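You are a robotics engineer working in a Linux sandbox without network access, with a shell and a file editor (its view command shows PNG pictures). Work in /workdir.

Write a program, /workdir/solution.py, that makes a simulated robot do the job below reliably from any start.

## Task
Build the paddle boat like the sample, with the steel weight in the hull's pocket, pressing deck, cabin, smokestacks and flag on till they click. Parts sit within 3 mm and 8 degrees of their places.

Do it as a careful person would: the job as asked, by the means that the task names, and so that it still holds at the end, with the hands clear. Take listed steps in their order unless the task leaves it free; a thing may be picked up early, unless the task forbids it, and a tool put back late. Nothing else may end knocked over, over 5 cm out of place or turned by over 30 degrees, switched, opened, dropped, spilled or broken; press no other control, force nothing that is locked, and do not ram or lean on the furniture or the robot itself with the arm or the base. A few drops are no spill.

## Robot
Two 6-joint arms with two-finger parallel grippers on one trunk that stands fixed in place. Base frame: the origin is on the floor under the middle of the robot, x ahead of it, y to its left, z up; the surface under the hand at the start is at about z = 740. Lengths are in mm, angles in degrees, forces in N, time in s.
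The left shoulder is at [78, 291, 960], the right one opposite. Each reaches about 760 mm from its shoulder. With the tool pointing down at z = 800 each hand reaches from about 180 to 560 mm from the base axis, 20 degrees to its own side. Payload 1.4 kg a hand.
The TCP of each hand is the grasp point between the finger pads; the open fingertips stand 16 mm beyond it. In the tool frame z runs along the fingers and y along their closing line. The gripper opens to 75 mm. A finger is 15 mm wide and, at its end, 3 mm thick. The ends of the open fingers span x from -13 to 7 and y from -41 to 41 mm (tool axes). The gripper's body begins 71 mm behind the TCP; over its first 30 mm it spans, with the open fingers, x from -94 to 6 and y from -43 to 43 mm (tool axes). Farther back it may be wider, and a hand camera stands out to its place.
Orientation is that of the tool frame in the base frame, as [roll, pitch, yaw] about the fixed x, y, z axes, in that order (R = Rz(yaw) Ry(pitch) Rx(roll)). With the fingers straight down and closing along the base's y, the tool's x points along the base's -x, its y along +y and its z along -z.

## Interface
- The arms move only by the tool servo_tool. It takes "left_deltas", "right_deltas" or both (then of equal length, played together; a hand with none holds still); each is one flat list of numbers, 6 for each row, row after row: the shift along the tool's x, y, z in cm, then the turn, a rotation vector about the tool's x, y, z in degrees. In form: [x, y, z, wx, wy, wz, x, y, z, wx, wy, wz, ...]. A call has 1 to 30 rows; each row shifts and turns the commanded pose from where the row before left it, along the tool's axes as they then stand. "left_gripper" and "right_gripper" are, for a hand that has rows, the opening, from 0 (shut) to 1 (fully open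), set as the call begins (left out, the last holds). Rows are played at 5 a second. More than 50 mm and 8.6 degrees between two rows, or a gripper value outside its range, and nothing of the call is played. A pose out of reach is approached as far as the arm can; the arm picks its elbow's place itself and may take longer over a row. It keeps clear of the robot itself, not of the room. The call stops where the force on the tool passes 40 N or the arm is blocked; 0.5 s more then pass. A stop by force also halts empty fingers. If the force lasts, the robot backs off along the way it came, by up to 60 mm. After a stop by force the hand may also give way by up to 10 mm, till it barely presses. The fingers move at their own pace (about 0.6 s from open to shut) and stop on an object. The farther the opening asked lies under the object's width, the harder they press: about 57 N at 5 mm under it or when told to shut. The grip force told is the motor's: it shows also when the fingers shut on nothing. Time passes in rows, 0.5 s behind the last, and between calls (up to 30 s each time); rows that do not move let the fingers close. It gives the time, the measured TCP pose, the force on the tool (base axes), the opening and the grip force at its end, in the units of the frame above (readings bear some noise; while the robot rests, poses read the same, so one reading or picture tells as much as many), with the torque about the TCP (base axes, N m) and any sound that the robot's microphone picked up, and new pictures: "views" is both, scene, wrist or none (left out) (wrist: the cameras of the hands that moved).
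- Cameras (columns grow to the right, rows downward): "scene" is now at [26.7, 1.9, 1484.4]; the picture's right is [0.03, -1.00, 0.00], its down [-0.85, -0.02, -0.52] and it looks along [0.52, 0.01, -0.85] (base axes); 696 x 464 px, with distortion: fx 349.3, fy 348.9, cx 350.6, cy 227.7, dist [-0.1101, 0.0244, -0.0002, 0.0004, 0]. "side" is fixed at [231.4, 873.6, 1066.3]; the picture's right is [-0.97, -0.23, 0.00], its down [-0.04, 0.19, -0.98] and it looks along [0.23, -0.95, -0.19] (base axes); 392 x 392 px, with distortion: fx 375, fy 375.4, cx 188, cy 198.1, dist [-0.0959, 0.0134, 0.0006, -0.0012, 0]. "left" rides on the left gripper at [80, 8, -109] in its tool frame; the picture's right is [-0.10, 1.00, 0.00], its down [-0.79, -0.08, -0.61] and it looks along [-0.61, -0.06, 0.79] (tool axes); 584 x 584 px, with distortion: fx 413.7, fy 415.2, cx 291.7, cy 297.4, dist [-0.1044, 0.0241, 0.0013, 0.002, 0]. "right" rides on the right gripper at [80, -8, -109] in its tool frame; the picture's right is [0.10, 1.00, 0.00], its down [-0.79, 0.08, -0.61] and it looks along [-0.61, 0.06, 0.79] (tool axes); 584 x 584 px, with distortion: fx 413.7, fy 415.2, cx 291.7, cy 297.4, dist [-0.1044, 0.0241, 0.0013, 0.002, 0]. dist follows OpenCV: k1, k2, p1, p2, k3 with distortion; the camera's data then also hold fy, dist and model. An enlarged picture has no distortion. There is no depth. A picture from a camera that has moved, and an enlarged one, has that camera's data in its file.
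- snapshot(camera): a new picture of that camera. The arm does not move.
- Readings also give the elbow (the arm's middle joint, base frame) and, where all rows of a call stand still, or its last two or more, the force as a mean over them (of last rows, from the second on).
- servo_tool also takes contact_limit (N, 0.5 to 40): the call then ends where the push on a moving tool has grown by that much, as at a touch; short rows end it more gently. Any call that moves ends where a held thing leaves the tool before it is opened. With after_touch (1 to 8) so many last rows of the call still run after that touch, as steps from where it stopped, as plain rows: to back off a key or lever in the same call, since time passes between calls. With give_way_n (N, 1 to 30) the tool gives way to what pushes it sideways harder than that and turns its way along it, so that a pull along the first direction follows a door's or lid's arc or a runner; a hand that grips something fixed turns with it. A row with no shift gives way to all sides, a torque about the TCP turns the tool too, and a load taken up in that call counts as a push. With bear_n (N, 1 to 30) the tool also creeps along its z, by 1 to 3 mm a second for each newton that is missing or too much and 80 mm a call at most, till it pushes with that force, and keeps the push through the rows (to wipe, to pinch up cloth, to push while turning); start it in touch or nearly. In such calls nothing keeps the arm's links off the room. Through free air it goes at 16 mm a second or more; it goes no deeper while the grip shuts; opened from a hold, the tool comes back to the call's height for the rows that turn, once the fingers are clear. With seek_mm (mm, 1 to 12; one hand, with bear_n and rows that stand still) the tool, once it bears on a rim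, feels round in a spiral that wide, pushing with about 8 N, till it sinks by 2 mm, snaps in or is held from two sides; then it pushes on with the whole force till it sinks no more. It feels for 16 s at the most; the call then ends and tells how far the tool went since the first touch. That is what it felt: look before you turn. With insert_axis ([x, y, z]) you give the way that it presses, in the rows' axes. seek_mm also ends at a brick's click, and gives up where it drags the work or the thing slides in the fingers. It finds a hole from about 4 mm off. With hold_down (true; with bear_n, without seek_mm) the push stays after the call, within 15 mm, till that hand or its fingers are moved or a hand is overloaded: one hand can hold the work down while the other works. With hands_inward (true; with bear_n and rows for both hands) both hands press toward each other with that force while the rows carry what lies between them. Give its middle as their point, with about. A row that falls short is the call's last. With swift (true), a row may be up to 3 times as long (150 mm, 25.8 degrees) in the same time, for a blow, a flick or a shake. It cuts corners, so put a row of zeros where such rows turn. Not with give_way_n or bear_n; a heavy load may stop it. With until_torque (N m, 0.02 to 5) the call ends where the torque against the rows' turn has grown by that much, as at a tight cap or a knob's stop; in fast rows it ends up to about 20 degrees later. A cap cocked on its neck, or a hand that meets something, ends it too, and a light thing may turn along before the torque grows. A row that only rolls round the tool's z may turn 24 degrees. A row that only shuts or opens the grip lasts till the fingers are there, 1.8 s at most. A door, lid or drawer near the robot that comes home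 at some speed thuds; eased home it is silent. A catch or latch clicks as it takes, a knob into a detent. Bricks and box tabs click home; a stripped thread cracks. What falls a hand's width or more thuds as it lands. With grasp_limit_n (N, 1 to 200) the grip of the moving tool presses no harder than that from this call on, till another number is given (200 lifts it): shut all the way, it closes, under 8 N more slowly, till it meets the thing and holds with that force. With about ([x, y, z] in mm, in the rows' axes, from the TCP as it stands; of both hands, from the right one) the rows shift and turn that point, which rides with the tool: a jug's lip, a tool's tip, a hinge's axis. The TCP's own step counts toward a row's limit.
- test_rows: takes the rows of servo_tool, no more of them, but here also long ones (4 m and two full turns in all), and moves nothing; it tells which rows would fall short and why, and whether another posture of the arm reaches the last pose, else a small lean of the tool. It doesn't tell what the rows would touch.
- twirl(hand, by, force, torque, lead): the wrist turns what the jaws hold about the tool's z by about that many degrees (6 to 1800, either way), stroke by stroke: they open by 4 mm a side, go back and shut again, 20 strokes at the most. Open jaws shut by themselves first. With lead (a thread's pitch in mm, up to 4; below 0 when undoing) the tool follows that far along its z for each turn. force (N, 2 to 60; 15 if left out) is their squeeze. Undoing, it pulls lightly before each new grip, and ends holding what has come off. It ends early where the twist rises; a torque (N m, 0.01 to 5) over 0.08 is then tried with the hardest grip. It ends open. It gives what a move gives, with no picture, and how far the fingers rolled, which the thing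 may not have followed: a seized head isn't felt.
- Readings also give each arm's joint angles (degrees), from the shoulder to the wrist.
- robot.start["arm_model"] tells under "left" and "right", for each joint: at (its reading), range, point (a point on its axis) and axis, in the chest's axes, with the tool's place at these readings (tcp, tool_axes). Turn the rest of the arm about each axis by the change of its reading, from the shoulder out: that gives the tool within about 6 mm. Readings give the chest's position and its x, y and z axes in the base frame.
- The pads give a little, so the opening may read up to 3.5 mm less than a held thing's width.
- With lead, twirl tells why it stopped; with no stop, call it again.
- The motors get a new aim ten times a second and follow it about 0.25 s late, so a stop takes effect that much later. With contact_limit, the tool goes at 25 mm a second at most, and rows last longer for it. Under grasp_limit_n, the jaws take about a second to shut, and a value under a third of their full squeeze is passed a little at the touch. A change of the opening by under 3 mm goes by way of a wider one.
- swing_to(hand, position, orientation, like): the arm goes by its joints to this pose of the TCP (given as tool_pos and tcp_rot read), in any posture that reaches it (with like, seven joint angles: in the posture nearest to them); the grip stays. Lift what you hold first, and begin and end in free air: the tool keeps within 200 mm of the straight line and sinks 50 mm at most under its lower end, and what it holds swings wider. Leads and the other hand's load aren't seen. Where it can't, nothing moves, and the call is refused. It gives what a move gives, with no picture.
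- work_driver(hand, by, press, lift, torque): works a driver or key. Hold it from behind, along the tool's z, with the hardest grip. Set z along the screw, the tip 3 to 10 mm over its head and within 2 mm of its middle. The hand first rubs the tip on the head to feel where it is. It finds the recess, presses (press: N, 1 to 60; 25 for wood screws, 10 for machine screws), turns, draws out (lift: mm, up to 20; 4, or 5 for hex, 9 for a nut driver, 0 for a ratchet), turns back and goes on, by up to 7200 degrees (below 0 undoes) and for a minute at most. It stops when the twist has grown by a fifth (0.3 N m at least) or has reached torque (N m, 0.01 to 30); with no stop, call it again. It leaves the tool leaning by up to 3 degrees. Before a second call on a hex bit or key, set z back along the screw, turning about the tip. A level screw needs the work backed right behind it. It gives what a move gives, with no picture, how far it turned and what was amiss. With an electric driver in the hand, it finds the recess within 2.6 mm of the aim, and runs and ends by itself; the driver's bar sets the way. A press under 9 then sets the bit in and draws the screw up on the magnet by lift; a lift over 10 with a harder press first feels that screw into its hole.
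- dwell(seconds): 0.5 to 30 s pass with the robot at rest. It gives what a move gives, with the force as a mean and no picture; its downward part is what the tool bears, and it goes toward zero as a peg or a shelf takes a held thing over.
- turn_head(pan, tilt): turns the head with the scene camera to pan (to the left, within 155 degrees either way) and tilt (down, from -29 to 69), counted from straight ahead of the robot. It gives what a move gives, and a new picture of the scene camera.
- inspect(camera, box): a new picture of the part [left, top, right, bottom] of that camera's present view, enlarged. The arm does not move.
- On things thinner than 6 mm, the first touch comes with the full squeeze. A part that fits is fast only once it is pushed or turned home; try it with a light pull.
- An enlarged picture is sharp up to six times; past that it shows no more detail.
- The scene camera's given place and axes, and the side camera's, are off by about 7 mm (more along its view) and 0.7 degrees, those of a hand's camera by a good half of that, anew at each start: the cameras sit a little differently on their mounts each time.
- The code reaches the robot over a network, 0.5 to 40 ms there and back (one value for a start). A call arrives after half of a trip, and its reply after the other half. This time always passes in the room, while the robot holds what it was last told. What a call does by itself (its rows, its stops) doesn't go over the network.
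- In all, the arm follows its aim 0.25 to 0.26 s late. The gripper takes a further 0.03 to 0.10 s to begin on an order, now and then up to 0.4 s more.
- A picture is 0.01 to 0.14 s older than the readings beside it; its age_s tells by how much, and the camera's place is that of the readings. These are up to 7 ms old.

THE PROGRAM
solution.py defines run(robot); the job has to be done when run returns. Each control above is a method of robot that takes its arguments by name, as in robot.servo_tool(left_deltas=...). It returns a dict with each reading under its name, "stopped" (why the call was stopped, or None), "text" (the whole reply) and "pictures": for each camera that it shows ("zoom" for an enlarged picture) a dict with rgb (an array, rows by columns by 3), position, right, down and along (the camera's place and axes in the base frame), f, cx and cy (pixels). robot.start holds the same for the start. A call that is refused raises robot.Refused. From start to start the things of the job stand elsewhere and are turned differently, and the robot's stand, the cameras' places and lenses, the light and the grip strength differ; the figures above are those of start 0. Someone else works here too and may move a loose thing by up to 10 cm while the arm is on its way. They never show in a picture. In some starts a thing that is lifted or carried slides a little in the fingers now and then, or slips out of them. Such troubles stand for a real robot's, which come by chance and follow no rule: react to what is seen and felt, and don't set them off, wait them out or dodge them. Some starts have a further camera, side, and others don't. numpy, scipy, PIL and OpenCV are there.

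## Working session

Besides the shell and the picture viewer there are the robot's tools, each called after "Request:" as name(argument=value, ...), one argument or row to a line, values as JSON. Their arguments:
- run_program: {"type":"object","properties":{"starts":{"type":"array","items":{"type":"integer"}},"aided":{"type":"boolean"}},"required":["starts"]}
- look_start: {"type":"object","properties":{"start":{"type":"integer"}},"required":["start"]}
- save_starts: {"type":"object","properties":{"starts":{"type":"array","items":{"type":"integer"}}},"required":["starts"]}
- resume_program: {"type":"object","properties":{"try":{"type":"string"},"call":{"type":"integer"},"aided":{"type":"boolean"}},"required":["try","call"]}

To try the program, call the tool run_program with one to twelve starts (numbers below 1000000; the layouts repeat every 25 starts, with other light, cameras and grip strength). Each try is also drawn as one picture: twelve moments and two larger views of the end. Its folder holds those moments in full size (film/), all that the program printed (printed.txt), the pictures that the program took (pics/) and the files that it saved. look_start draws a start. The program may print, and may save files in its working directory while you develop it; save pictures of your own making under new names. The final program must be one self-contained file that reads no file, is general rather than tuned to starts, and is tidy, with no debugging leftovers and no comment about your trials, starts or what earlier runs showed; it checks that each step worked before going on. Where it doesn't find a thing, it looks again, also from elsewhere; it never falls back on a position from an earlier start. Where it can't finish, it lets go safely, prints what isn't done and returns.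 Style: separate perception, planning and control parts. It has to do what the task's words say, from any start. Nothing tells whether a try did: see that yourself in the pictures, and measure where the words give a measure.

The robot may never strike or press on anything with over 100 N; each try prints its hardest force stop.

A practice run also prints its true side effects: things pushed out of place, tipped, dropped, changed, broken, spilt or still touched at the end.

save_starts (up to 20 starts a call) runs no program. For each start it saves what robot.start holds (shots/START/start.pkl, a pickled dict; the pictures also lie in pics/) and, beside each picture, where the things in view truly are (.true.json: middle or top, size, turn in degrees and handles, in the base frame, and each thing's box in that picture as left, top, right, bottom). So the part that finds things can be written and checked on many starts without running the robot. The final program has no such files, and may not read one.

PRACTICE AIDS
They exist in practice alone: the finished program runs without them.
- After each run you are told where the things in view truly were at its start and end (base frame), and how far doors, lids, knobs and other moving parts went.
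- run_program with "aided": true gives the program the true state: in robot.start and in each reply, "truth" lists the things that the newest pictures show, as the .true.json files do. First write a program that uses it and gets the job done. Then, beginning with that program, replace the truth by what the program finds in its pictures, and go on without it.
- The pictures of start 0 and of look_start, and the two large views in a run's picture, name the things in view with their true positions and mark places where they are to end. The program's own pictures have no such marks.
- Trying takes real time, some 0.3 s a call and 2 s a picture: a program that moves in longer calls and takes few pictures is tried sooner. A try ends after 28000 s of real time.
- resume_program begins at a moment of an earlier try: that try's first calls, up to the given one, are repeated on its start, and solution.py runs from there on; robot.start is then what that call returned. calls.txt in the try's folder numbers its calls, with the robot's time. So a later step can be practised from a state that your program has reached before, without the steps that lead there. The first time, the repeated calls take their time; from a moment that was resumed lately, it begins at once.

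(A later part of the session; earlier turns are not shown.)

```bash
cd /workdir && cat dev/fit.py dev/see.py
```

```text
import numpy as np
import cv2
from geom import *
from shapes import *


class Pose:
    """A frame to be estimated, with its prior: a standard deviation for each of its own six axes, or a covariance."""

    def __init__(self, M, spread=None):
        self.M, self.prior = M.copy(), M.copy()
        spread = np.asarray(spread, float) if spread is not None else None
        self.information = None if spread is None else np.diag(spread ** -2.0) if spread.ndim == 1 else np.linalg.inv(spread)
        self.covariance = None


def compose(chain):
    M = np.eye(4)
    for link in chain:
        M = M @ (link.M if isinstance(link, Pose) else link)
    return M


class Picture:
    """An image with its pinhole model and the chain of frames that places its camera."""

    def __init__(self, data, chain=None, white=(1.0, 1.0, 1.0)):
        self.f, self.centre = float(data["f"]), np.array([data["cx"], data["cy"]], float) - PIXEL_ORIGIN
        rgb = np.ascontiguousarray(data["rgb"])
        if "dist" in data:
            seen = np.array([[self.f, 0, self.centre[0]], [0, data["fy"], self.centre[1]], [0, 0, 1]])
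            ideal = np.array([[self.f, 0, self.centre[0]], [0, self.f, self.centre[1]], [0, 0, 1]])
            rgb = cv2.undistort(rgb, seen, np.asarray(data["dist"], float), None, ideal)
        self.rgb = rgb
        self.size = np.array(rgb.shape[1::-1])
        self.image = cv2.GaussianBlur(rgb.astype(np.float32) / np.float32(white), (0, 0), 0.7)
        self.reported = frame(np.array([data["right"], data["down"], data["along"]]).T, data["position"])
        u, _, vt = np.linalg.svd(self.reported[:3, :3])
        self.reported[:3, :3] = u @ vt
        self.chain = chain if chain is not None else [self.reported]

    @property
    def camera(self):
        return compose(self.chain)

    def pixels(self, local):
        return local[..., :2] / np.maximum(local[..., 2:], 1.0) * self.f + self.centre

    def project(self, points):
        return self.pixels(apply(inverse(self.camera), points))

    def rays(self, pixels):
        flat = (np.asarray(pixels, float) - self.centre) / self.f
        return unit(np.concatenate([flat, np.ones_like(flat[..., :1])], -1))

    def inside(self, pixels, margin=0.0):
        return ((pixels >= margin) & (pixels <= self.size - 1 - margin)).all(-1)

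    def sample(self, pixels):
        pixels = pixels.astype(np.float32)
        return cv2.remap(self.image, pixels[..., 0], pixels[..., 1], cv2.INTER_LINEAR, borderMode=cv2.BORDER_REPLICATE)


PIXEL_ORIGIN = 0.5


def ramp(x, low, high):
    return np.clip((x - low) / (high - low), 0.0, 1.0)


def likeness(rgb, colour):
    """How well white-balanced pixels match a colour, from 0 to 1."""
    r, g, b = rgb[..., 0] + 4, rgb[..., 1] + 4, rgb[..., 2] + 4
    if colour in (BLUE, NAVY):
        return ramp((b - r) / (b + r), 0.08, 0.22)
    if colour == YELLOW:
        return ramp((g - b) / (g + b), 0.12, 0.3) * ramp(g / r, 0.68, 0.76) * ramp(r / g, 0.85, 0.95)
    if colour == RED:
        return ramp((r - g) / (r + g), 0.2, 0.36) * ramp((g - b) / (r - b + 1e-3), 0.3, 0.2)
    if colour == ORANGE:
        return ramp((r - b) / (r + b), 0.38, 0.52) * ramp((g - b) / (r - b + 1e-3), 0.15, 0.25) * ramp(g / r, 0.8, 0.72)
    if colour == GREEN:
        return ramp((g - r) / (g + r), 0.07, 0.2) * ramp(g / b, 1.0, 1.15)
    top, low = np.maximum(np.maximum(r, g), b), np.minimum(np.minimum(r, g), b)
    if colour in (BLACK, GREY):
        return ramp(top, 135.0, 85.0) * ramp(top - low, 45.0, 25.0)
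    return ramp((top - low) / (top + low), 0.3 if colour == STEEL else 0.24, 0.14)


class Body:
    """A shape at the end of a chain of frames. One that is not matched only hides others."""

    def __init__(self, shape, chain, matched=True):
        self.shape, self.chain, self.matched = shape, chain, matched

    @property
    def place(self):
        return compose(self.chain)


def cast(picture, bodies, pixels):
    """Depth, colour and index of the nearest body behind each pixel."""
    rays, camera = picture.rays(pixels), picture.camera
    depth, colour, owner = np.full(len(rays), np.inf), np.full(len(rays), -1), np.full(len(rays), -1)
    for k, body in enumerate(bodies):
        M = inverse(body.place) @ camera
        d, c = body.shape.cast(M[:3, 3], rays @ M[:3, :3].T)
        nearer = d < depth
        depth[nearer], colour[nearer], owner[nearer] = d[nearer], c[nearer], k
    return depth, colour, owner


class Edges:
    """The edge points of a body that a picture should show, and the steps of colour found across them."""

    def __init__(self, picture, body, bodies, limit=400):
        self.picture, self.body = picture, body
        shape, M = body.shape, inverse(picture.camera) @ body.place
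        eye = inverse(M)[:3, 3]
        view = unit(eye - shape.points)
        facing_a, facing_b = (shape.normal_a * view).sum(1), (shape.normal_b * view).sum(1)
        outline = facing_a * facing_b < 0
        local = apply(M, shape.points)
        pixels = picture.pixels(local)
        along = picture.pixels(local + 0.5 * shape.tangents @ M[:3, :3].T) - pixels
        span = 2 * np.linalg.norm(along, axis=1)
        keep = outline | (shape.sharp & (np.minimum(facing_a, facing_b) > 0.08))
        keep &= (local[:, 2] > 10) & (span * local[:, 2] / picture.f > 0.25)
        wanted = keep.sum()
        keep &= picture.inside(pixels, 4)
        index = np.flatnonzero(keep)
        thinning = max(1.0, len(index) / (1.6 * limit))
        index = index[(np.arange(int(len(index) / thinning)) * thinning).astype(int)]
        normals = unit(np.c_[along[index, 1], -along[index, 0]])
        sides = np.concatenate([pixels[index] + k * 1.5 * normals for k in (-1, 1)])
        depth, colour, owner = (a.reshape(2, -1) for a in cast(picture, bodies, sides))
        distance = np.linalg.norm(local[index], axis=1)
        slack = 1.0 + 4.0 * distance / picture.f
        own = owner == bodies.index(body)
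        covered = ((depth < distance - slack) & ~own).any(0)
        self.exposed = (1.0 - covered.mean()) * keep.sum() / max(wanted, 1) if len(index) else 0.0
        hidden = (depth < distance - slack).all(0) | covered | ~own.any(0)
        lifted = shape.points[index] + 0.4 * unit(shape.normal_a[index] + shape.normal_b[index])
        hidden |= shape.cast(eye, unit(lifted - eye))[0] < np.linalg.norm(lifted - eye, axis=1) - 0.3
        shown = ~hidden
        self.index, self.normals, self.sides = index[shown], normals[shown], colour[:, shown]
        self.outline = outline[self.index] | (self.sides[0] != self.sides[1])
        up = np.maximum(shape.normal_a[self.index] @ body.place[2, :3], shape.normal_b[self.index] @ body.place[2, :3])
        mirror = shape.colours[self.index] == STEEL
        self.outline[mirror] = up[mirror] > 0.7
        self.trust = np.where(self.outline, 1.0, np.where(mirror, 0.25, 0.5))
        self.points, self.origins = shape.points[self.index], pixels[self.index]
        self.lengths = (span * shape.lengths)[self.index] * thinning

    def search(self, reach):
        """Rates every pixel within reach across each edge point as the place of that edge."""
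        stride = max(1.0, reach / 14.0)
        half = int(np.ceil(reach / stride)) + 3
        steps = np.arange(-half, half + 1) * stride
        line = self.origins[:, None] + steps[None, :, None] * self.normals[:, None]
        aside = np.clip(self.lengths / 3, 1.0, 3.0)[:, None, None] * (self.normals[:, ::-1] * [1, -1])[:, None]
        rgb = sum(self.picture.sample(line + k * aside) for k in (-1, 0, 1)) / 3
        change = rgb[:, 2:] - rgb[:, :-2]
        bright = change.mean(2)
        step = np.sqrt(bright ** 2 + 0.5 * ((change - bright[..., None]) ** 2).mean(2))
        belief = np.ones_like(step)
        for side, sign in ((0, 1.0), (1, -1.0)):
            differs = self.sides[side] != self.sides[1 - side]
            for colour in np.unique(self.sides[side]):
                rows = self.sides[side] == colour
                if colour in (-1, WOOD):
                    continue
                like = np.pad(likeness(rgb[rows], colour), ((0, 0), (2, 2)), mode="edge")
                near, far = (like[:, :-6], like[:, 6:]) if side == 0 else (like[:, 6:], like[:, :-6])
                fits = 0.5 + 0.5 * near if colour == STEEL else 0.1 + 0.9 * near
                if colour < WHITE or colour == GREY:
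                    fits = fits * np.where(differs[rows, None], 1.0 - 0.85 * far, 1.0)
                elif colour == WHITE:
                    fits = fits * np.where((self.sides[1 - side][rows, None] < 0) & (sign * bright[rows] > 0), 0.5, 1.0)
                belief[rows] *= fits
        left, middle, right = step[:, :-2], step[:, 1:-1], step[:, 2:]
        peak = (middle >= left) & (middle > right) & self.picture.inside(line[:, 2:-2], 1)
        fine = np.clip(0.5 * (left - right) / np.minimum(left - 2 * middle + right, -1e-6), -0.5, 0.5)
        self.offsets = steps[2:-2] + fine * stride
        strength = middle ** 2 / (middle ** 2 + 8.0 ** 2) * (0.4 + 0.6 * middle / (step.max(1, keepdims=True) + 1e-6))
        self.ratings = np.where(peak, strength * belief[:, 1:-1], 0.0)

    def residuals(self, sigma):
        """For each point: how far the best step lies across it, and its weight."""
        now = self.picture.project(apply(self.body.place, self.points))
        miss = self.offsets - ((now - self.origins) * self.normals).sum(1)[:, None]
        weight = self.ratings / (1 + (miss / sigma) ** 2) ** 2
        best = np.arange(len(miss)), weight.argmax(1)
        return miss[best], weight[best] * self.trust

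    def jacobians(self):
        """How each point moves across its edge with each free frame of the two chains."""
        camera = self.picture.camera
        world = apply(self.body.place, self.points)
        local = apply(inverse(camera), world)
        pull = np.c_[self.normals, -(self.normals * local[:, :2]).sum(1) / local[:, 2]] * (self.picture.f / local[:, 2:])
        pull = pull @ camera[:3, :3].T
        for chain, sign in ((self.body.chain, 1.0), (self.picture.chain, -1.0)):
            for k, link in enumerate(chain):
                if isinstance(link, Pose) and link.information is not None:
                    M = compose(chain[:k + 1])
                    yield link, sign * np.c_[pull @ M[:3, :3], np.radians(np.cross(world - M[:3, 3], pull)) @ M[:3, :3]]

    def support(self, sigma=1.5):
        """The share of the outline, by length, that the picture bears out."""
        if not self.outline.any():
            return 0.0
        return float(np.average(ramp(self.residuals(sigma)[1], 0.05, 0.4)[self.outline], weights=self.lengths[self.outline]))


EDGE_NOISE = 1.5


def align(pictures, bodies, reaches=(12.0, 4.0), limit=400):
    """Moves the free frames till the bodies' edges lie on those in the pictures; returns the matches."""
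    free = []
    for chain in [p.chain for p in pictures] + [b.chain for b in bodies]:
        free += [link for link in chain if isinstance(link, Pose) and link.information is not None and link not in free]
    matches, normal = [], None
    for reach in reaches:
        matches = [Edges(picture, body, bodies, limit) for picture in pictures for body in bodies if body.matched]
        matches = [m for m in matches if len(m.index) > 3]
        for match in matches:
            match.search(reach)
        for sigma in np.geomspace(reach * 0.8, max(1.0, reach * 0.2), 7):
            normal, pull = np.zeros((6 * len(free),) * 2), np.zeros(6 * len(free))
            for k, link in enumerate(free):
                own = slice(6 * k, 6 * k + 6)
                normal[own, own] = link.information
                pull[own] = link.information @ untwist(inverse(link.M) @ link.prior)
            for match in matches:
                miss, weight = match.residuals(sigma)
                weight = weight * np.minimum(match.lengths / 6.0, 1.0) / max(EDGE_NOISE, 0.6 * sigma) ** 2
                J = np.zeros((len(miss), len(pull)))
                for link, block in match.jacobians():
                    J[:, 6 * free.index(link):6 * free.index(link) + 6] += block
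                normal += J.T @ (J * weight[:, None])
                pull += J.T @ (weight * miss)
            for link, step in zip(free, np.linalg.solve(normal, pull).reshape(-1, 6)):
                link.M = link.M @ twist(step)
    covariance = np.linalg.inv(normal)
    for k, link in enumerate(free):
        link.covariance = covariance[6 * k:6 * k + 6, 6 * k:6 * k + 6]
    return matches
from scene import *


def whiteness(rgb):
    """The colour cast of a picture, from its pale pixels."""
    pixels = rgb[::4, ::4].reshape(-1, 3).astype(float)
    top, low = pixels.max(1), pixels.min(1)
    saturation = (top - low) / (top + low + 1)
    lit = (low > 70) & (top < 250)
    if lit.sum() < 50:
        return np.ones(3)
    pale = pixels[lit & (saturation <= max(0.14, np.percentile(saturation[lit], 15)))]
    return np.median(pale / pale.mean(1, keepdims=True), axis=0)


def mosaic(tiles):
    """Joins enlarged pictures from one viewpoint into one picture's data."""
    pictures = [Picture(tile) for tile in tiles]
    along = unit(sum(p.reported[:3, 2] for p in pictures))
    right = unit(np.cross(pictures[0].reported[:3, 1], along))
    axes = np.array([right, np.cross(along, right), along]).T
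    f = float(np.median([p.f for p in pictures]))
    warps = [np.diag([f, f, 1.0]) @ axes.T @ p.reported[:3, :3]
             @ np.linalg.inv([[p.f, 0, p.centre[0]], [0, p.f, p.centre[1]], [0, 0, 1]]) for p in pictures]
    corners = np.vstack([cv2.perspectiveTransform(rectangle(0, p.size[0], 0, p.size[1])[None], warp)[0]
                         for p, warp in zip(pictures, warps)])
    low = corners.min(0)
    size = tuple(int(n) for n in corners.max(0) - low)
    total = np.zeros((size[1], size[0], 4), np.float32)
    for p, warp in zip(pictures, warps):
        fade = np.outer(*[np.clip(np.minimum(np.arange(n), np.arange(n)[::-1]) / 25.0, 0.001, 1) for n in p.size[::-1]])
        layer = np.dstack([p.rgb * fade[..., None], fade]).astype(np.float32)
        total += cv2.warpPerspective(layer, np.array([[1, 0, -low[0]], [0, 1, -low[1]], [0, 0, 1]]) @ warp, size)
    return dict(rgb=(total[..., :3] / np.maximum(total[..., 3:], 1e-6)).astype(np.uint8), f=f,
                cx=PIXEL_ORIGIN - low[0], cy=PIXEL_ORIGIN - low[1], position=tiles[0]["position"],
                right=axes[:, 0], down=axes[:, 1], along=along)


def outlines(picture, bodies, grow=0):
    """The pixels that the bodies cover."""
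    mask = np.zeros(picture.size[::-1], np.uint8)
    for body in bodies:
        M = inverse(picture.camera) @ body.place
        for solid in body.shape.solids:
            local = apply(M, solid[1])
            if local[:, 2].min() > 10:
                cv2.fillConvexPoly(mask, cv2.convexHull(picture.pixels(local).round().astype(np.int32)), 1)
    return cv2.dilate(mask, np.ones((2 * grow + 1,) * 2, np.uint8)) > 0


def on_level(picture, pixels, height):
    """Where the rays of these pixels meet a level plane."""
    camera = picture.camera
    rays = picture.rays(pixels) @ camera[:3, :3].T
    return camera[:3, 3] + rays * ((height - camera[2, 3]) / np.minimum(rays[..., 2:], -1e-3))


def scale_at(picture, point):
    """Pixels per millimetre at a point."""
    return picture.f / np.linalg.norm(point - picture.camera[:3, 3])


class Finder:
    """Finds parts in one picture whose camera is placed. With a level given, they lie on that plane."""

    def __init__(self, picture, known, level=None):
        self.picture, self.known, self.level = picture, list(known), level
        self.masks = {}

    def mask(self, colour):
        if colour not in self.masks:
            self.masks[colour] = likeness(self.picture.image, colour) > 0.5
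        return self.masks[colour]

    def overlap(self, kind, poses, centre=None):
        """For each pose, how well the part's colour in the picture fills the place where it would show.

        With a blob's centre given, each pose in the list is first slid onto it."""
        picture, colour = self.picture, kind.spot[0]
        corners = picture.project(np.vstack([apply(M, kind.shape.vertices) for M in poses]))
        low, high = corners.min(0), corners.max(0)
        low, high = np.maximum(low - 0.12 * (high - low), 0), np.minimum(high + 0.12 * (high - low), picture.size - 1)
        if (high - low).min() < 3:
            return np.zeros(len(poses))
        stride = max(1, int(np.sqrt((high - low).prod() / 2500)))
        pixels = np.stack(np.meshgrid(*[np.arange(int(a), int(b), stride) for a, b in zip(low, high)]), -1).reshape(-1, 2)
        behind, other, _ = cast(picture, self.known, pixels)
        seen = self.mask(colour)[pixels[:, 1], pixels[:, 0]]
        shares = []

        def shown(M):
            depth, met, _ = cast(picture, [Body(kind.shape, [M])], pixels)
            return (met == colour) & (depth < behind)

        for k, M in enumerate(poses):
            due = shown(M)
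            if centre is not None and kind.shape.radius < 40 and due.any():
                height = apply(M, kind.spot[1])[2]
                poses[k] = shift(*(on_level(picture, centre, height) - on_level(picture, pixels[due].mean(0), height))) @ M
                due = shown(poses[k])
            counted = (other != colour) | due
            shares.append((due & seen).sum() / (((due | seen) & counted).sum() + 1.0))
        return np.array(shares)

    def placed(self, kind, turned, point, pixel):
        """The resting poses of a turned part that put one of its points behind a pixel."""
        height = apply(turned, point)[2] - apply(turned, kind.shape.vertices)[:, 2].min()

        def behind_pixel(M, z):
            return shift(*(on_level(self.picture, pixel, z) - apply(M, point))) @ M

        start = behind_pixel(turned, height + (self.level or 0.0) - 3.0 * (self.level is None))
        return [behind_pixel(M, apply(M, point)[2]) for M in resting(kind.shape, start, self.level)]

    def colour_guesses(self, kind):
        colour, point = kind.spot
        picture = self.picture
        free = self.mask(colour) & ~outlines(picture, [b for b in self.known if any(s[2] == colour for s in b.shape.solids)], 3)
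        free = cv2.morphologyEx(free.astype(np.uint8), cv2.MORPH_CLOSE, np.ones((5, 5), np.uint8))
        _, _, stats, centres = cv2.connectedComponentsWithStats(free)
        guesses = []
        for area, centre in sorted(zip(stats[1:, 4], centres[1:]), key=lambda blob: -blob[0])[:10]:
            where = on_level(picture, centre, point[2] + (self.level or 0.0))
            size = area / scale_at(picture, where) ** 2
            if not kind.areas[0] < size < kind.areas[1] or (self.level is None and not within(TABLE, where, 10.0)):
                continue
            poses, odds = [], []
            for rest in kind.rests:
                for yaw in kind.headings(rest):
                    found = self.placed(kind, turn(2, yaw) @ rest, point, centre)
                    poses, odds = poses + found, odds + [0.05 * (rest is UPRIGHT)] * len(found)
            rating = self.overlap(kind, poses, centre)
            guesses += [poses[k] for k in np.argsort(-rating - odds)[:kind.tries] if rating[k] > 0.2]
        return guesses

    def edge_guesses(self, kind, cell=1.25):
        """Slides the outline of the part's top face over the edges in a view from straight above."""
        picture = self.picture
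        area = on_level(picture, rectangle(0, picture.size[0], 0, picture.size[1]), 0.0)[:, :2]
        low = np.maximum(area.min(0), [TABLE[0], TABLE[2]]) - 15
        high = np.minimum(area.max(0), [TABLE[1], TABLE[3]]) + 15
        if (high - low).min() < 30:
            return []
        x, y = np.meshgrid(*[np.arange(a, b, cell) for a, b in zip(low, high)])
        points = np.stack([x, y, np.full_like(x, 6.0)], -1)
        pixels = picture.project(points)
        blur = max(0.3, 0.4 * cell * scale_at(picture, points.mean((0, 1))))
        maps = pixels.astype(np.float32)
        top = cv2.remap(cv2.GaussianBlur(picture.image, (0, 0), blur), maps[..., 0], maps[..., 1], cv2.INTER_LINEAR)
        free = cv2.remap((~outlines(picture, self.known, 2)).astype(np.float32), maps[..., 0], maps[..., 1], cv2.INTER_NEAREST)
        free *= picture.inside(pixels, 4) * (top.max(2) > 25)
        shades = np.log(top + 20)
        shades = np.dstack([shades.mean(2), shades[..., 0] - shades[..., 2]])
        gx, gy = (cv2.Sobel(shades, cv2.CV_32F, *order) / 8 for order in ((1, 0), (0, 1)))
        gx, gy = (np.take_along_axis(g, np.hypot(gx, gy).argmax(2)[..., None], 2)[..., 0] for g in (gx, gy))
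        steep = np.hypot(gx, gy)
        strength, facing = free * steep ** 2 / (steep ** 2 + 0.025 ** 2), np.arctan2(gy, gx)
        fields = [cv2.GaussianBlur(cv2.dilate(strength * np.cos(facing - k * np.pi / 12) ** 8, np.ones((2, 2), np.uint8)),
                                   (0, 0), 0.8) for k in range(12)]
        pale = likeness(top, kind.shape.solids[0][2]) * free
        pad = int(kind.shape.radius / cell) + 2
        fields, pale = [np.pad(f, pad) for f in fields], np.pad(pale, pad)

        def mean_at(layers, offsets):
            steps = np.round(offsets / cell).astype(int) + pad
            return sum(f[j:j + x.shape[0], i:i + x.shape[1]] for f, (i, j) in zip(layers, steps)) / len(steps)

        guesses = []
        for rest, face, point in kind.faces:
            rim = Shape(np.ptp(face[:, 0]) / 12)
            rim.rim(face, 0, WHITE)
            rim.slab(face, 0, 1, WHITE)
            rim.done()
            best, best_yaw = np.zeros_like(x), np.zeros_like(x)
            for yaw in range(0, 360 // kind.folds, 2 + 2 * kind.folds):
                R = turn(2, yaw)[:2, :2]
                normals = rim.normal_b[:, :2] @ R.T
                bins = np.round(np.arctan2(normals[:, 1], normals[:, 0]) * 12 / np.pi).astype(int) % 12
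                offsets = rim.points[:, :2] @ R.T
                rating = mean_at([fields[k] for k in bins], offsets) * mean_at([pale] * 8, 0.6 * offsets[::len(offsets) // 8][:8]) ** 2
                best_yaw[rating > best] = yaw
                best = np.maximum(best, rating)
            peaks = np.argwhere((best == cv2.dilate(best, np.ones((5, 5), np.uint8))) & (best > max(0.2, 0.5 * best.max())))
            for j, i in sorted(peaks, key=lambda peak: -best[tuple(peak)])[:kind.tries]:
                for flip in range(0, 360, 180 * kind.folds):
                    guesses += self.placed(kind, turn(2, best_yaw[j, i] + flip) @ rest, point, pixels[j, i])
        return guesses

    def fit(self, kind, guess, slack=4.0):
        """Refines a guess on the picture's edges and rates it from 0 to 1."""
        middle = apply(guess, kind.shape.centre)
        flat = kind.lean(guess) < 2.5
        spread = [slack, slack, 0.8, 1.0, 1.0, 10.0] if flat else [slack, slack, 3.0, 7.0, 7.0, 10.0]
        body = Body(kind.shape, [Pose(shift(*middle), spread), shift(*-middle) @ guess])
        scale = scale_at(self.picture, middle)
        reaches = np.geomspace(max(4.0, 1.5 * slack * scale), max(3.0, 0.8 * scale), 3)
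        near = [b for b in self.known if b.shape.radius + 150 > np.linalg.norm(apply(b.place, b.shape.centre) - middle)]
        matches = align([self.picture], [body] + near, reaches, limit=250)
        if not matches:
            return Part(kind, guess, 0.0)
        score = matches[0].support(max(1.5, 0.4 * scale)) * min(1.0, 1.8 * matches[0].exposed)
        if kind.spot:
            score = 0.5 * (score + self.overlap(kind, [body.place])[0])
        strain = untwist(inverse(body.chain[0].prior) @ body.chain[0].M)[2:5] / spread[2:5]
        return Part(kind, body.place, score - 0.004 * max(0.0, strain @ strain - 4.0) - 0.02 * (not flat))

    def find(self, kind, count=1):
        """The best sightings of a kind, apart from each other."""
        guesses = self.colour_guesses(kind) if kind.spot else self.edge_guesses(kind)
        found = []
        for part in sorted((self.fit(kind, guess) for guess in guesses), key=lambda part: -part.score):
            if part.score > SURE and len(found) < count and all(np.linalg.norm(part.middle - p.middle) > 17 for p in found):
                found.append(part)
        self.known += [part.body() for part in found]
        return found


SURE = 0.55


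def place_head(data, hull_guess):
    """Fits the head camera to the boats and the board. Returns its picture and the robot's base in the hull's frame."""
    picture = Picture(data, white=whiteness(data["rgb"]))
    hull = Pose(np.eye(4), [20.0, 20.0, 2.0, 0.2, 0.2, 5.0])
    picture.chain = [hull, inverse(hull_guess), Pose(picture.reported, [7.0, 7.0, 10.0, 0.7, 0.7, 0.7])]
    bodies = [Body(shape, [UPRIGHT]) for shape in (HULL, SAMPLE_BOAT)]
    scale = scale_at(picture, np.zeros(3))
    align([picture], bodies[:1], [12 * scale, 5 * scale, 2 * scale])
    support = align([picture], bodies, [8 * scale, 4 * scale, 2 * scale])[0].support(2.0)
    base, picture.chain = compose(picture.chain[:2]), [picture.camera]
    return picture, base, support
```

```bash
cd /workdir && cat dev/arm.py dev/plan.py
```

```text
from kin import *
from devlog import *  # dev


class Setback(Exception):
    """A step did not go as planned."""


class Rig:
    """The robot's controls, its newest readings and the clicks heard so far."""

    def __init__(self, robot):
        self.robot, self.clicks = robot, 0
        self.arms = {hand: Arm(self, hand, robot.start) for hand in HANDS}

    def call(self, control, **arguments):
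        try:
            reply = getattr(self.robot, control)(**arguments)
        except self.robot.Refused as refusal:
            raise Setback(f"{control} was refused: {refusal}")
        log_reply(control, reply)  # dev
        if "left_tool_pos" in reply:
            for arm in self.arms.values():
                arm.read(reply)
        self.clicks += "click" in reply["text"].lower()
        return reply


def read_pose(reading, hand):
    roll, pitch, yaw = reading[hand + "_tcp_rot"]
    return shift(*reading[hand + "_tool_pos"]) @ turn(2, yaw) @ turn(1, pitch) @ turn(0, roll)


class Arm:
    """Moves one soft arm by its joints. Poses are true ones in the hull's frame, once the arm has its model."""

    def __init__(self, rig, hand, reading):
        self.rig, self.hand = rig, hand
        self.model, self.bias = None, np.eye(4)
        self.q, self.slack = None, np.zeros(6)
        self.read(reading)
        self.command = self.q.copy()
        self.bands = {1: DEAD_BAND.copy(), -1: DEAD_BAND.copy()}
        self.held = None

    def read(self, reading):
        told = np.delete(reading[self.hand + "_joint angles"], 2)
        q = solve_arm(self.hand, read_pose(reading, self.hand))
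        q = q if np.abs(q - told).max() < 2.0 else told
        if self.q is not None:
            self.slack = np.clip(self.slack + q - self.q, -BACKLASH, BACKLASH)
        self.q, self.opening = q, reading[self.hand + "_opening"]
        self.force = np.array(reading[self.hand + "_contact_force"])

    @property
    def angles(self):
        """The joints beyond their backlash."""
        return self.q - self.slack

    @property
    def tool(self):
        return self.bias @ self.model.tool(self.angles)

    def joints(self, tool):
        q = self.model.joints(inverse(self.bias) @ tool)
        if joint_margin(q) < -3.0:
            raise Setback("a pose is out of reach")
        return q

    def send(self, commands, opening=None, rest=1):
        """Plays joint commands as rows, and then rows that stand still."""
        rows, reached = [], []
        last = self.command
        for q in list(commands) + list(commands[-1:]) * rest:
            q = np.clip(q, JOINT_LOW - [0, 0, 6, 0, 0, 0], JOINT_HIGH)
            far, turned = gap(forward(self.hand, last), forward(self.hand, q))
            steps = np.linspace(last, q, 2 + int(max(far / 42.0, turned / 7.8)))
            for a, b in zip(steps, steps[1:]):
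                rows.append(untwist(inverse(forward(self.hand, a)) @ forward(self.hand, b)) * [0.1, 0.1, 0.1, 1, 1, 1])
                reached.append(b)
            last = q
        for k in range(0, len(rows), 30):
            arguments = {self.hand + "_deltas": np.ravel(rows[k:k + 30]).tolist()}
            if opening is not None:
                arguments[self.hand + "_gripper"] = float(np.clip(opening / 75.0, 0, 1))
            reply = self.rig.call("servo_tool", **arguments)
            self.command = reached[k:k + 30][-1]
            if reply["stopped"] or "out of reach" in reply["text"]:
                self.command = self.q.copy()
                raise Setback(reply["stopped"] or "a row was out of reach")

    def lead(self, directions):
        """What friction takes from the command of joints that turn these ways."""
        return np.where(directions > 0, self.bands[1], self.bands[-1]) * directions

    def follow(self, legs, pace=35.0, opening=None, rest=1):
        """Goes along legs, each a list of joint angles, easing in and out of each; pace is in mm a row."""
        commands, last, directions = [], self.angles, np.zeros(6)
        for leg in legs:
            way = np.array([last] + list(leg))
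            tools = [forward(self.hand, q) for q in way]
            lengths = [max(*np.array(gap(a, b)) / [pace, min(6.5, pace / 3.0)], 1e-6) for a, b in zip(tools, tools[1:])]
            along = np.r_[0, np.cumsum(np.maximum(lengths, np.abs(np.diff(way, axis=0)).max(1) / 7.0))]
            count = int(np.ceil(along[-1] + 1.2 * min(along[-1], 1.0)))
            speeds = np.minimum(1.0, 0.35 * np.minimum(np.arange(count) + 1, count - np.arange(count)))
            for s in np.cumsum(speeds) / speeds.sum() * along[-1]:
                q = np.array([np.interp(s, along, column) for column in way.T])
                moving = (np.abs(q - last) > 0.04) | ((directions == 0) & (np.abs(way[-1] - way[0]) > 0.08))
                directions = np.where(moving, np.sign(q - last), directions)
                commands.append(q + BACKLASH * directions + self.lead(directions))
                last = q
        start = self.q
        self.send(commands, opening, rest)
        self.note_friction(np.where(np.abs(self.q - start) > 0.3, directions, 0))

    def note_friction(self, directions):
        lag = (self.command - self.q) * directions
        for way, band in self.bands.items():
            usual = (directions == way) & (np.abs(lag - band) < 0.5)
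            band[usual] += 0.25 * (lag - band)[usual]

    def straight(self, start, goal):
        """Joint angles along the straight line between two tool poses."""
        count = 1 + int(max(np.array(gap(start, goal)) / [10.0, 4.0]))
        return [self.joints(blend(start, goal, t)) for t in np.linspace(0, 1, count + 1)[1:]]

    def line(self, goal, pace=10.0, opening=None):
        self.follow([self.straight(self.tool, goal)], pace, opening)

    def miss(self, goal, point=(0, 0, 0)):
        """What is left to a goal: the shift of a point in the tool's frame, and the turn; in the hull's axes."""
        tool = self.tool
        return np.r_[apply(goal, point) - apply(tool, point), np.degrees(logrot(goal[:3, :3] @ tool[:3, :3].T))]

    def settle(self, goal, point=(0, 0, 0), tolerance=0.5, tries=7):
        """Nudges the joints through their friction till a point of the tool is at its goal; returns what is left."""
        weights = np.array([1, 1, 0.5, 0.6, 0.6, 0.6])
        extra = np.zeros(6)
        for attempt in range(tries + 1):
            miss = self.miss(goal, point)
            if attempt == tries or (np.linalg.norm((miss * weights)[:3]) < tolerance and np.linalg.norm(miss[3:]) < 1.2):
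                log("  settle", attempt, miss)  # dev
                return miss
            J = np.kron(np.eye(2), self.model.footing()[:3, :3]) @ jacobian(self.hand, self.q, point)
            step = best_nudge(J * weights[:, None], miss * weights)
            directions = np.sign(step)
            step += np.abs(directions) * (BACKLASH * directions - self.slack)
            wanted = self.q + step + 0.8 * self.lead(directions) + extra * directions
            further = (wanted - self.command) * directions > 0.03
            start = self.q
            self.send([np.where(directions == 0, self.q + 0.5 * (self.command - self.q),
                                np.where(further, wanted, self.command + step))])
            extra = np.where(np.abs(self.q - start) < 0.4 * np.abs(step), extra + 0.06, 0.0)

    def push(self, force, point, goal=None):
        """Makes a point of the tool push with a force (hull's axes), from where it is or toward a goal nearby."""
        q = self.q if goal is None else self.joints(goal) + self.slack
        offset = push_offset(self.hand, q, point, self.model.footing()[:3, :3].T @ np.asarray(force, float))
        target = q + offset
        count = 1 + int(np.abs(target - self.command).max() / 2.5)
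        self.send(list(np.linspace(self.command, target, count + 1)[1:]))

    def grip(self, opening):
        self.send([self.command], opening, rest=0)


JOINT_SETS = [[j for j in range(6) if mask >> j & 1] for mask in range(1, 64)]


def best_nudge(J, miss):
    """The small step of a few joints that is expected to leave the least, given that each joint moves jerkily."""
    jerk = (np.array([0.05, 0.08, 0.08, 0.06, 0.06, 0.06]) * np.linalg.norm(J, axis=0)) ** 2
    best = (np.inf, None)
    for joints in JOINT_SETS:
        step = np.zeros(6)
        step[joints] = np.linalg.solve(J[:, joints].T @ J[:, joints] + 0.05 * np.eye(len(joints)), J[:, joints].T @ miss)
        left = ((miss - J @ step) ** 2).sum() + jerk[joints].sum() + 0.02 * ((J * step) ** 2).sum()
        if left < best[0]:
            best = (left, step)
    return best[1]
from scene import *
from arm import *

STANDOFF = 45.0         # how far behind its grasp a hand stops to look
HOVER = 20.0            # how far over the start of its fit a part is brought
PRESS_FORCE = 32.0
PARKED = np.array([0.0, -20.0, 80.0, 80.0, 90.0, 0.0])
WALLS = np.array([498.0, 170.0])
NEXT_KIT = (((-800, -140, -20), (-400, 170, 70)), ((-560, 25, 0), (-408, 110, 255)))
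OWN_BODY = ((STAND[::2], STAND[1::2]), ((-80, -70, 900), (75, 70, 1560)))
GRIPPER_BOXES = (((-97, -48, -150), (11, 48, -60)), ((0, -16, -160), (95, 16, -118)))
CAMERA_BALL = (np.array([89.0, 0.0, -121.0]), 26.0)


@dataclass(eq=False)
class Grip:
    pose: np.ndarray    # the tool in the part's frame
    width: float
    cost: float
    firm: bool          # fit for setting the part in its place


@lru_cache(maxsize=None)
def grips(kind):
    """Every way to hold a kind of part, with the pads' patch of contact centred on the hold."""
    x, z = np.meshgrid(np.arange(-26, 7.1, 0.5), np.arange(-8, 15.9, 0.5))
    on_pad = (x <= np.interp(z, FINGER[:, 0], FINGER[:, 1])) & (x >= np.interp(z, FINGER[:, 0], FINGER[:, 2]))
    pad = np.c_[x[on_pad], 0 * x[on_pad], z[on_pad]]
    found = []
    for hold in kind.holds:
        for tilt in range(-40, 60, 5):
            leaning = turn(1, -tilt) @ TOOL_DOWN
            points = apply(leaning, pad)
            rise = hold.tips - points[:, 2].min()
            patch = points[(points[:, 2] + rise > hold.band[0]) & (points[:, 2] + rise < hold.band[1])]
            pose = shift(-patch[:, 0].mean(), 0, rise) @ leaning
            cost = hold.cost + (tilt / 32.0) ** 2 + 0.02 * max(0, -tilt)
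            found += [Grip(shift(hold.x) @ turn(2, way) @ pose, hold.width, cost, hold.firm) for way in hold.headings]
    return found


def box_gap(points, low, high):
    beyond = np.maximum(np.asarray(low) - points, points - np.asarray(high))
    return np.linalg.norm(np.maximum(beyond, 0), axis=-1) + np.minimum(beyond.max(-1), 0)


def box_points(low, high):
    return np.stack(np.meshgrid(*np.linspace(low, high, 3).T), -1).reshape(-1, 3)


def gripper_gap(points, opening):
    """The least distance of points, given in the tool's frame, from the fingers, the gripper's body and its camera."""
    x, y, z = points[:, 0], np.abs(points[:, 1]) - opening / 2, points[:, 2]
    front, back, inner, outer = (np.interp(z, FINGER[:, 0], FINGER[:, k]) for k in range(1, 5))
    beyond = np.array([np.maximum(x - front, 0.78 * (back - x)), np.maximum(inner - y, y - outer), np.maximum(z - 15.8, -62 - z)])
    least = (np.sqrt((np.maximum(beyond, 0) ** 2).sum(0)) + np.minimum(beyond.max(0), 0)).min(initial=99.0)
    behind = points[z < -35]
    gaps = [box_gap(behind, *box) for box in GRIPPER_BOXES] + [np.linalg.norm(behind - CAMERA_BALL[0], axis=1) - CAMERA_BALL[1]]
    return min(least, np.min(gaps, initial=99.0) - 2.0)


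@lru_cache(maxsize=None)
def gripper_balls(opening):
    """Points on the gripper's outside, in the tool's frame, with the room that each needs."""
    z = np.r_[15.8:-20:-3.0, -20:-61:-10.0]
    front, back, inner, outer = (np.interp(z, FINGER[:, 0], FINGER[:, k]) for k in range(1, 5))
    fingers = np.vstack([np.c_[x, side * (opening / 2 + y), z]
                         for x in (front, (front + back) / 2, back) for y in (inner, outer) for side in (-1, 1)])
    body = np.vstack([box_points(*box) for box in GRIPPER_BOXES])
    return np.vstack([fingers, body, CAMERA_BALL[0]]), np.r_[np.zeros(len(fingers)), np.full(len(body), 2.0), CAMERA_BALL[1] + 2.0]


SAMPLE_SKIN = thinned(SAMPLE_BOAT.skin, 3.0)


class Space:
    """Tells how much room an arm has among the things of a scene."""

    def __init__(self, scene, arms, without=None):
        self.base = scene.base
        cloud = np.vstack([scene.boat.skin, SAMPLE_SKIN, FITTINGS.skin])
        self.cloud = np.vstack([cloud[cloud[:, 2] > 2.5]]
                               + [apply(part.pose, part.kind.shape.skin) for part in scene.loose if part is not without])
        self.other_arm = {hand: arm_balls(other, PARKED) for hand, other in zip(HANDS, HANDS[::-1])}

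    def around(self, points, radii):
        """Room from the walls, the next kit and the robot's own body."""
        own = apply(inverse(self.base), points)
        gaps = ([(WALLS - points[:, :2]).min(1)] + [box_gap(points, *box) for box in NEXT_KIT]
                + [box_gap(own, *box) for box in OWN_BODY])
        return (np.min(gaps, axis=0) - radii).min()

    def room(self, arm, q, tool, opening, part=None, carried=None):
        """The least gap of the arm at these joints; also from a further part, and that of a carried one."""
        points, radii = gripper_balls(round(opening))
        near = self.cloud[np.abs(self.cloud[:, 0] - tool[0, 3]) < 190]
        if part is not None:
            near = np.vstack([near, apply(part.pose, part.kind.shape.skin)])
        near = apply(inverse(tool), near)
        least = gripper_gap(near[(np.abs(near[:, 1]) < 80) & (near[:, 2] < 35)], opening)
        if carried is not None:
            shape = carried.kind.shape
            least = min(least, box_gap(apply(inverse(carried.pose), near), shape.low, shape.high).min(initial=99.0))
            corners = apply(carried.pose, box_points(shape.low, shape.high))
            points, radii = np.vstack([points, corners]), np.r_[radii, np.zeros(len(corners))]
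        points = apply(tool, points)
        least = min(least, (points[:, 2] - radii - ground(points, 2.0 + radii)).min(), self.around(points, radii) - 2.0)
        balls, sizes = (a[2:] for a in arm_balls(arm.hand, q))
        others, other_sizes = self.other_arm[arm.hand]
        apart = np.linalg.norm(balls[:, None] - others, axis=2) - sizes[:, None] - other_sizes
        balls = apply(self.base, balls)
        return min(least, self.around(balls, sizes), apart.min() - 30.0, (balls[:, 2] - sizes).min() - 40.0)

    def clear(self, arm, way, opening, carried, margin=12.0):
        """Whether a way through these joint angles keeps its margin, which may shrink toward its ends."""
        steps = [way[0]]
        for a, b in zip(way, way[1:]):
            far, turned = gap(forward(arm.hand, a), forward(arm.hand, b))
            steps += list(np.linspace(a, b, 2 + int(max(far / 14.0, turned / 5.0, np.abs(b - a).max() / 4.0)))[1:])
        tools = [arm.model.footing() @ forward(arm.hand, q + arm.model.errors[:6]) for q in steps]
        along = np.r_[0, np.cumsum([sum(gap(a, b)) for a, b in zip(tools, tools[1:])])]

        def room(k):
            return self.room(arm, steps[k], tools[k], opening, carried=carried)

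        needed = np.minimum(room(0) - 1.5 + 0.15 * along, room(-1) - 1.5 + 0.15 * (along[-1] - along))
        order = np.argsort(np.arange(len(steps)) * 0.618 % 1)
        return all(room(k) >= min(margin, needed[k]) for k in order)

    def route(self, arm, goal, opening, carried=None):
        """Legs of joint angles from where the arm is to a goal: as low as the things between allow."""
        start = arm.angles

        def raised(q, up, back):
            tool = arm.model.tool(q)
            inward = unit((apply(self.base, arm_root(arm.hand)) - tool[:3, 3]) * [1, 1, 0])
            return arm.model.rough_joints(shift(*(back * inward + [0, 0, up])) @ tool)

        heights = [arm.model.tool(q)[2, 3] for q in (start, goal)]
        ways = [[start, goal]]
        for back in (0, 40, 110):
            for level in min(heights) + np.array([0, 20, 40, 65, 95, 130, 180]):
                over = [raised(q, max(0, level - z), back) for q, z in zip((start, goal), heights)]
                ways.append([start, *over, goal])
        for q in (start, goal):
            ways += [[start, raised(start, up, back), np.r_[q[0], PARKED[1:]], raised(goal, up, back), goal]
                     for up, back in ((60, 0), (100, 60))]
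        for way in ways:
            way = [way[0]] + [b for a, b in zip(way, way[1:]) if not np.abs(b - a).max() < 0.7]
            if joint_margin(np.array(way[1:-1] or [PARKED])).min() > 1.0 and self.clear(arm, way, opening, carried):
                return [list(np.linspace(a, b, 9)[1:]) for a, b in zip(way, way[1:])] or [[goal]]
        raise Setback("there is no free way")


def posture_costs(arm, tools, rise):
    """How awkward it is to hold each tool pose, the standoff behind it and a pose above it; infinite out of reach."""
    q = np.array([arm.model.rough_joints(M) for M in (tools, tools @ shift(z=-STANDOFF), shift(z=rise) @ tools)])
    margin, elbow = joint_margin(q).min(0), np.nan_to_num(q[..., 2]).min(0)
    cost = (0.6 * ramp(margin, 14.0, 2.0) + 1.2 * ramp(elbow, 65.0, 25.0) + np.nan_to_num(q[0, ..., 5] / 170.0) ** 2
            + np.nan_to_num((q[0, ..., 4] - 90.0) / 60.0) ** 2)
    return np.where(margin > 2.0, cost, np.inf)


@dataclass(eq=False)
class Stop:
    """One end of a transfer: the part's pose, turned so that the grip applies, and the opening that has room there."""
    cost: float
    pose: np.ndarray
    opening: float


@dataclass(eq=False)
class Transfer:
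    cost: float
    arm: Arm
    grip: Grip
    pick: Stop
    drop: Stop
    final: bool


class Planner:
    """Chooses the hand and the grip for one part, with a stop on the board between two grips where one won't do."""

    def __init__(self, scene, arms, part):
        self.scene, self.arms, self.part, self.kind = scene, arms, part, part.kind
        self.space = Space(scene, arms, without=part)
        self.grips = grips(self.kind)
        self.stops = {}

    def costs(self, arm, pose, seated=False):
        """Posture costs for every grip and every twin of a pose."""
        tools = pose @ self.kind.twins[None] @ np.array([grip.pose for grip in self.grips])[:, None]
        costs = posture_costs(arm, tools, HOVER + self.kind.lead if seated else 30.0)
        costs += np.where(tools[..., 2, 2] > -0.5, np.inf, (np.degrees(np.arccos(-np.clip(tools[..., 2, 2], -1, 1))) / 60.0) ** 2)
        if seated:
            costs[[not grip.firm for grip in self.grips]] = np.inf
        return costs

    def stop(self, arm, grip, pose, costs, seated=False):
        """The best twin of a pose for a grip, with the room around the hand taken into account."""
        key = (arm.hand, id(grip), pose.tobytes())
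        if key not in self.stops:
            best = Stop(np.inf, pose, 0.0)
            for k in np.argsort(costs)[:14]:
                if costs[k] < best.cost:
                    stop = self.rate(arm, grip, pose @ self.kind.twins[k], seated)
                    best = min(best, Stop(stop.cost + costs[k], stop.pose, stop.opening), key=lambda s: s.cost)
            self.stops[key] = best
        return self.stops[key]

    def rate(self, arm, grip, pose, seated):
        tool, part = pose @ grip.pose, Part(self.kind, pose)
        q = arm.model.rough_joints(tool)
        best = Stop(np.inf, pose, 0.0)
        if joint_margin(q) < 0 or (seated and self.kind.clicks and not can_press(arm, q)):
            return best
        lifted = shift(z=12.0) @ tool
        shut = min(self.space.room(arm, q, tool, grip.width), self.space.room(arm, q, lifted, grip.width))
        for spare in (24.0, 16.0, 10.0, 7.0) if shut > 1.2 else ():
            opening = min(75.0, grip.width + spare)
            cost = 0.9 * ramp(opening - grip.width, 20.0, 6.0) * (0.6 if seated else 1.5)
            if cost >= best.cost:
                break
            rooms = [shut]
            for back in (0.0, 8.0, 20.0, STANDOFF):
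                if min(rooms) > 1.2:
                    away = tool @ shift(z=-back)
                    rooms.append(self.space.room(arm, arm.model.rough_joints(away), away, opening, part))
            if min(rooms) > 1.2:
                cost += 2.0 * ramp(min(rooms), 2.4, 1.2) + 1.5 * ramp(min(rooms[2:]), 5.0, 2.0) + ramp(rooms[-1], 14.0, 2.0)
                best = min(best, Stop(cost, pose, opening), key=lambda s: s.cost)
        return best

    def between(self, start, end, seated, limit=np.inf):
        """The cheapest single transfer from one pose to another, if one costs less than the limit."""
        options = []
        for arm in self.arms:
            picks, drops = self.costs(arm, start), self.costs(arm, end, seated)
            options += [(grip.cost + pick.min() + drop.min(), arm, grip, pick, drop)
                        for grip, pick, drop in zip(self.grips, picks, drops)]
        best = None
        for least, arm, grip, picks, drops in sorted(options, key=lambda option: option[0]):
            if least >= limit:
                break
            known, other = ((end, drops, True), (start, picks, False)) if seated else ((start, picks, False), (end, drops, False))
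            first = self.stop(arm, grip, *known)
            if grip.cost + first.cost + other[1].min() < limit:
                second = self.stop(arm, grip, *other)
                if grip.cost + first.cost + second.cost < limit:
                    limit = grip.cost + first.cost + second.cost
                    best = Transfer(limit, arm, grip, *((second, first) if seated else (first, second)), seated)
        return best

    def free_poses(self):
        """Upright poses on open stretches of the board."""
        shape = self.kind.shape
        poses = []
        for x in np.arange(-240.0, 230.0, 45.0):
            for y in (-100.0, -75.0, -40.0, 0.0, 45.0):
                near = self.space.cloud[np.linalg.norm(self.space.cloud[:, :2] - [x, y], axis=1) < shape.radius + 30]
                for yaw in range(0, 360 // self.kind.folds, 30) if self.kind.folds else [0]:
                    pose = shift(x, y, -shape.low[2]) @ turn(2, yaw)
                    if (within(BOARD, apply(pose, shape.vertices), -4.0).all()
                            and box_gap(apply(inverse(pose), near * [1, 1, 0]), shape.low, shape.high).min(initial=99.0) > 22):
                        poses.append(pose)
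        return poses

    def transfer(self, seat):
        """The next transfer of the part on its way to a seat."""
        start = self.part.pose
        best = self.between(start, seat, True)
        limit = np.inf if best is None else best.cost - REGRASP_COST
        if limit < 1.5:
            return best
        own = np.array([grip.cost for grip in self.grips])

        def open_grips(arm, pose, seated):
            costs = self.costs(arm, pose, seated)
            return own + [self.stop(arm, grip, pose, row, seated).cost for grip, row in zip(self.grips, costs)]

        picks, drops = ([open_grips(arm, *end) for arm in self.arms] for end in ((start, False), (seat, True)))
        options = []
        for pose in self.free_poses():
            there = [self.costs(arm, pose).min(1) for arm in self.arms]
            way = (np.linalg.norm(pose[:2, 3] - start[:2, 3]) + np.linalg.norm(pose[:2, 3] - seat[:2, 3])) / 1500.0
            options.append((np.min(np.add(picks, there)) + np.min(np.add(drops, there)) + way, way, pose))
        for least, way, pose in sorted(options, key=lambda option: option[0])[:30]:
            second = least < limit and self.between(pose, seat, True, limit - way)
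            first = second and self.between(start, pose, False, limit - way - second.cost)
            if first:
                best, limit = first, first.cost + second.cost + way - 0.3
        if best is None:
            raise Setback(f"no grip reaches the {self.kind.name}")
        return best


REGRASP_COST = 1.5


def can_press(arm, q):
    return joint_margin(q + push_offset(arm.hand, q, (0, 0, 8), np.array([0, 0, -PRESS_FORCE]))) > -4.0


def viewpoints(space, arm, target, distance):
    """Joint angles from which the hand's camera has a target in clear view, with the camera's direction; best first."""
    outward = target - apply(space.base, arm_root(arm.hand))
    bearing = np.degrees(np.arctan2(outward[1], outward[0]))
    aim = apply(arm.model.mount, distance * unit([0, -0.27, 1]))
    found = []
    for tilt in range(-10, 51, 15):
        for roll in range(-90, 91, 30):
            for further in (0, 70, 160):
                R = turn(2, bearing) @ turn(1, -tilt) @ turn(2, roll) @ TOOL_DOWN
                ray = unit(R[:3, :3] @ (aim - arm.model.mount[:3, 3]))
                tool = shift(*(target - apply(R, aim) - further * ray)) @ R
                q = arm.model.rough_joints(tool)
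                if joint_margin(q) > 6 and ray[2] < -0.4 and space.room(arm, q, tool, 75.0) > 15:
                    found.append((further / 80.0 + (roll / 120.0) ** 2 + 3 * (1 + ray[2]), q, ray))
                    break
    return [(q, ray) for _, q, ray in sorted(found, key=lambda view: view[0])]
```

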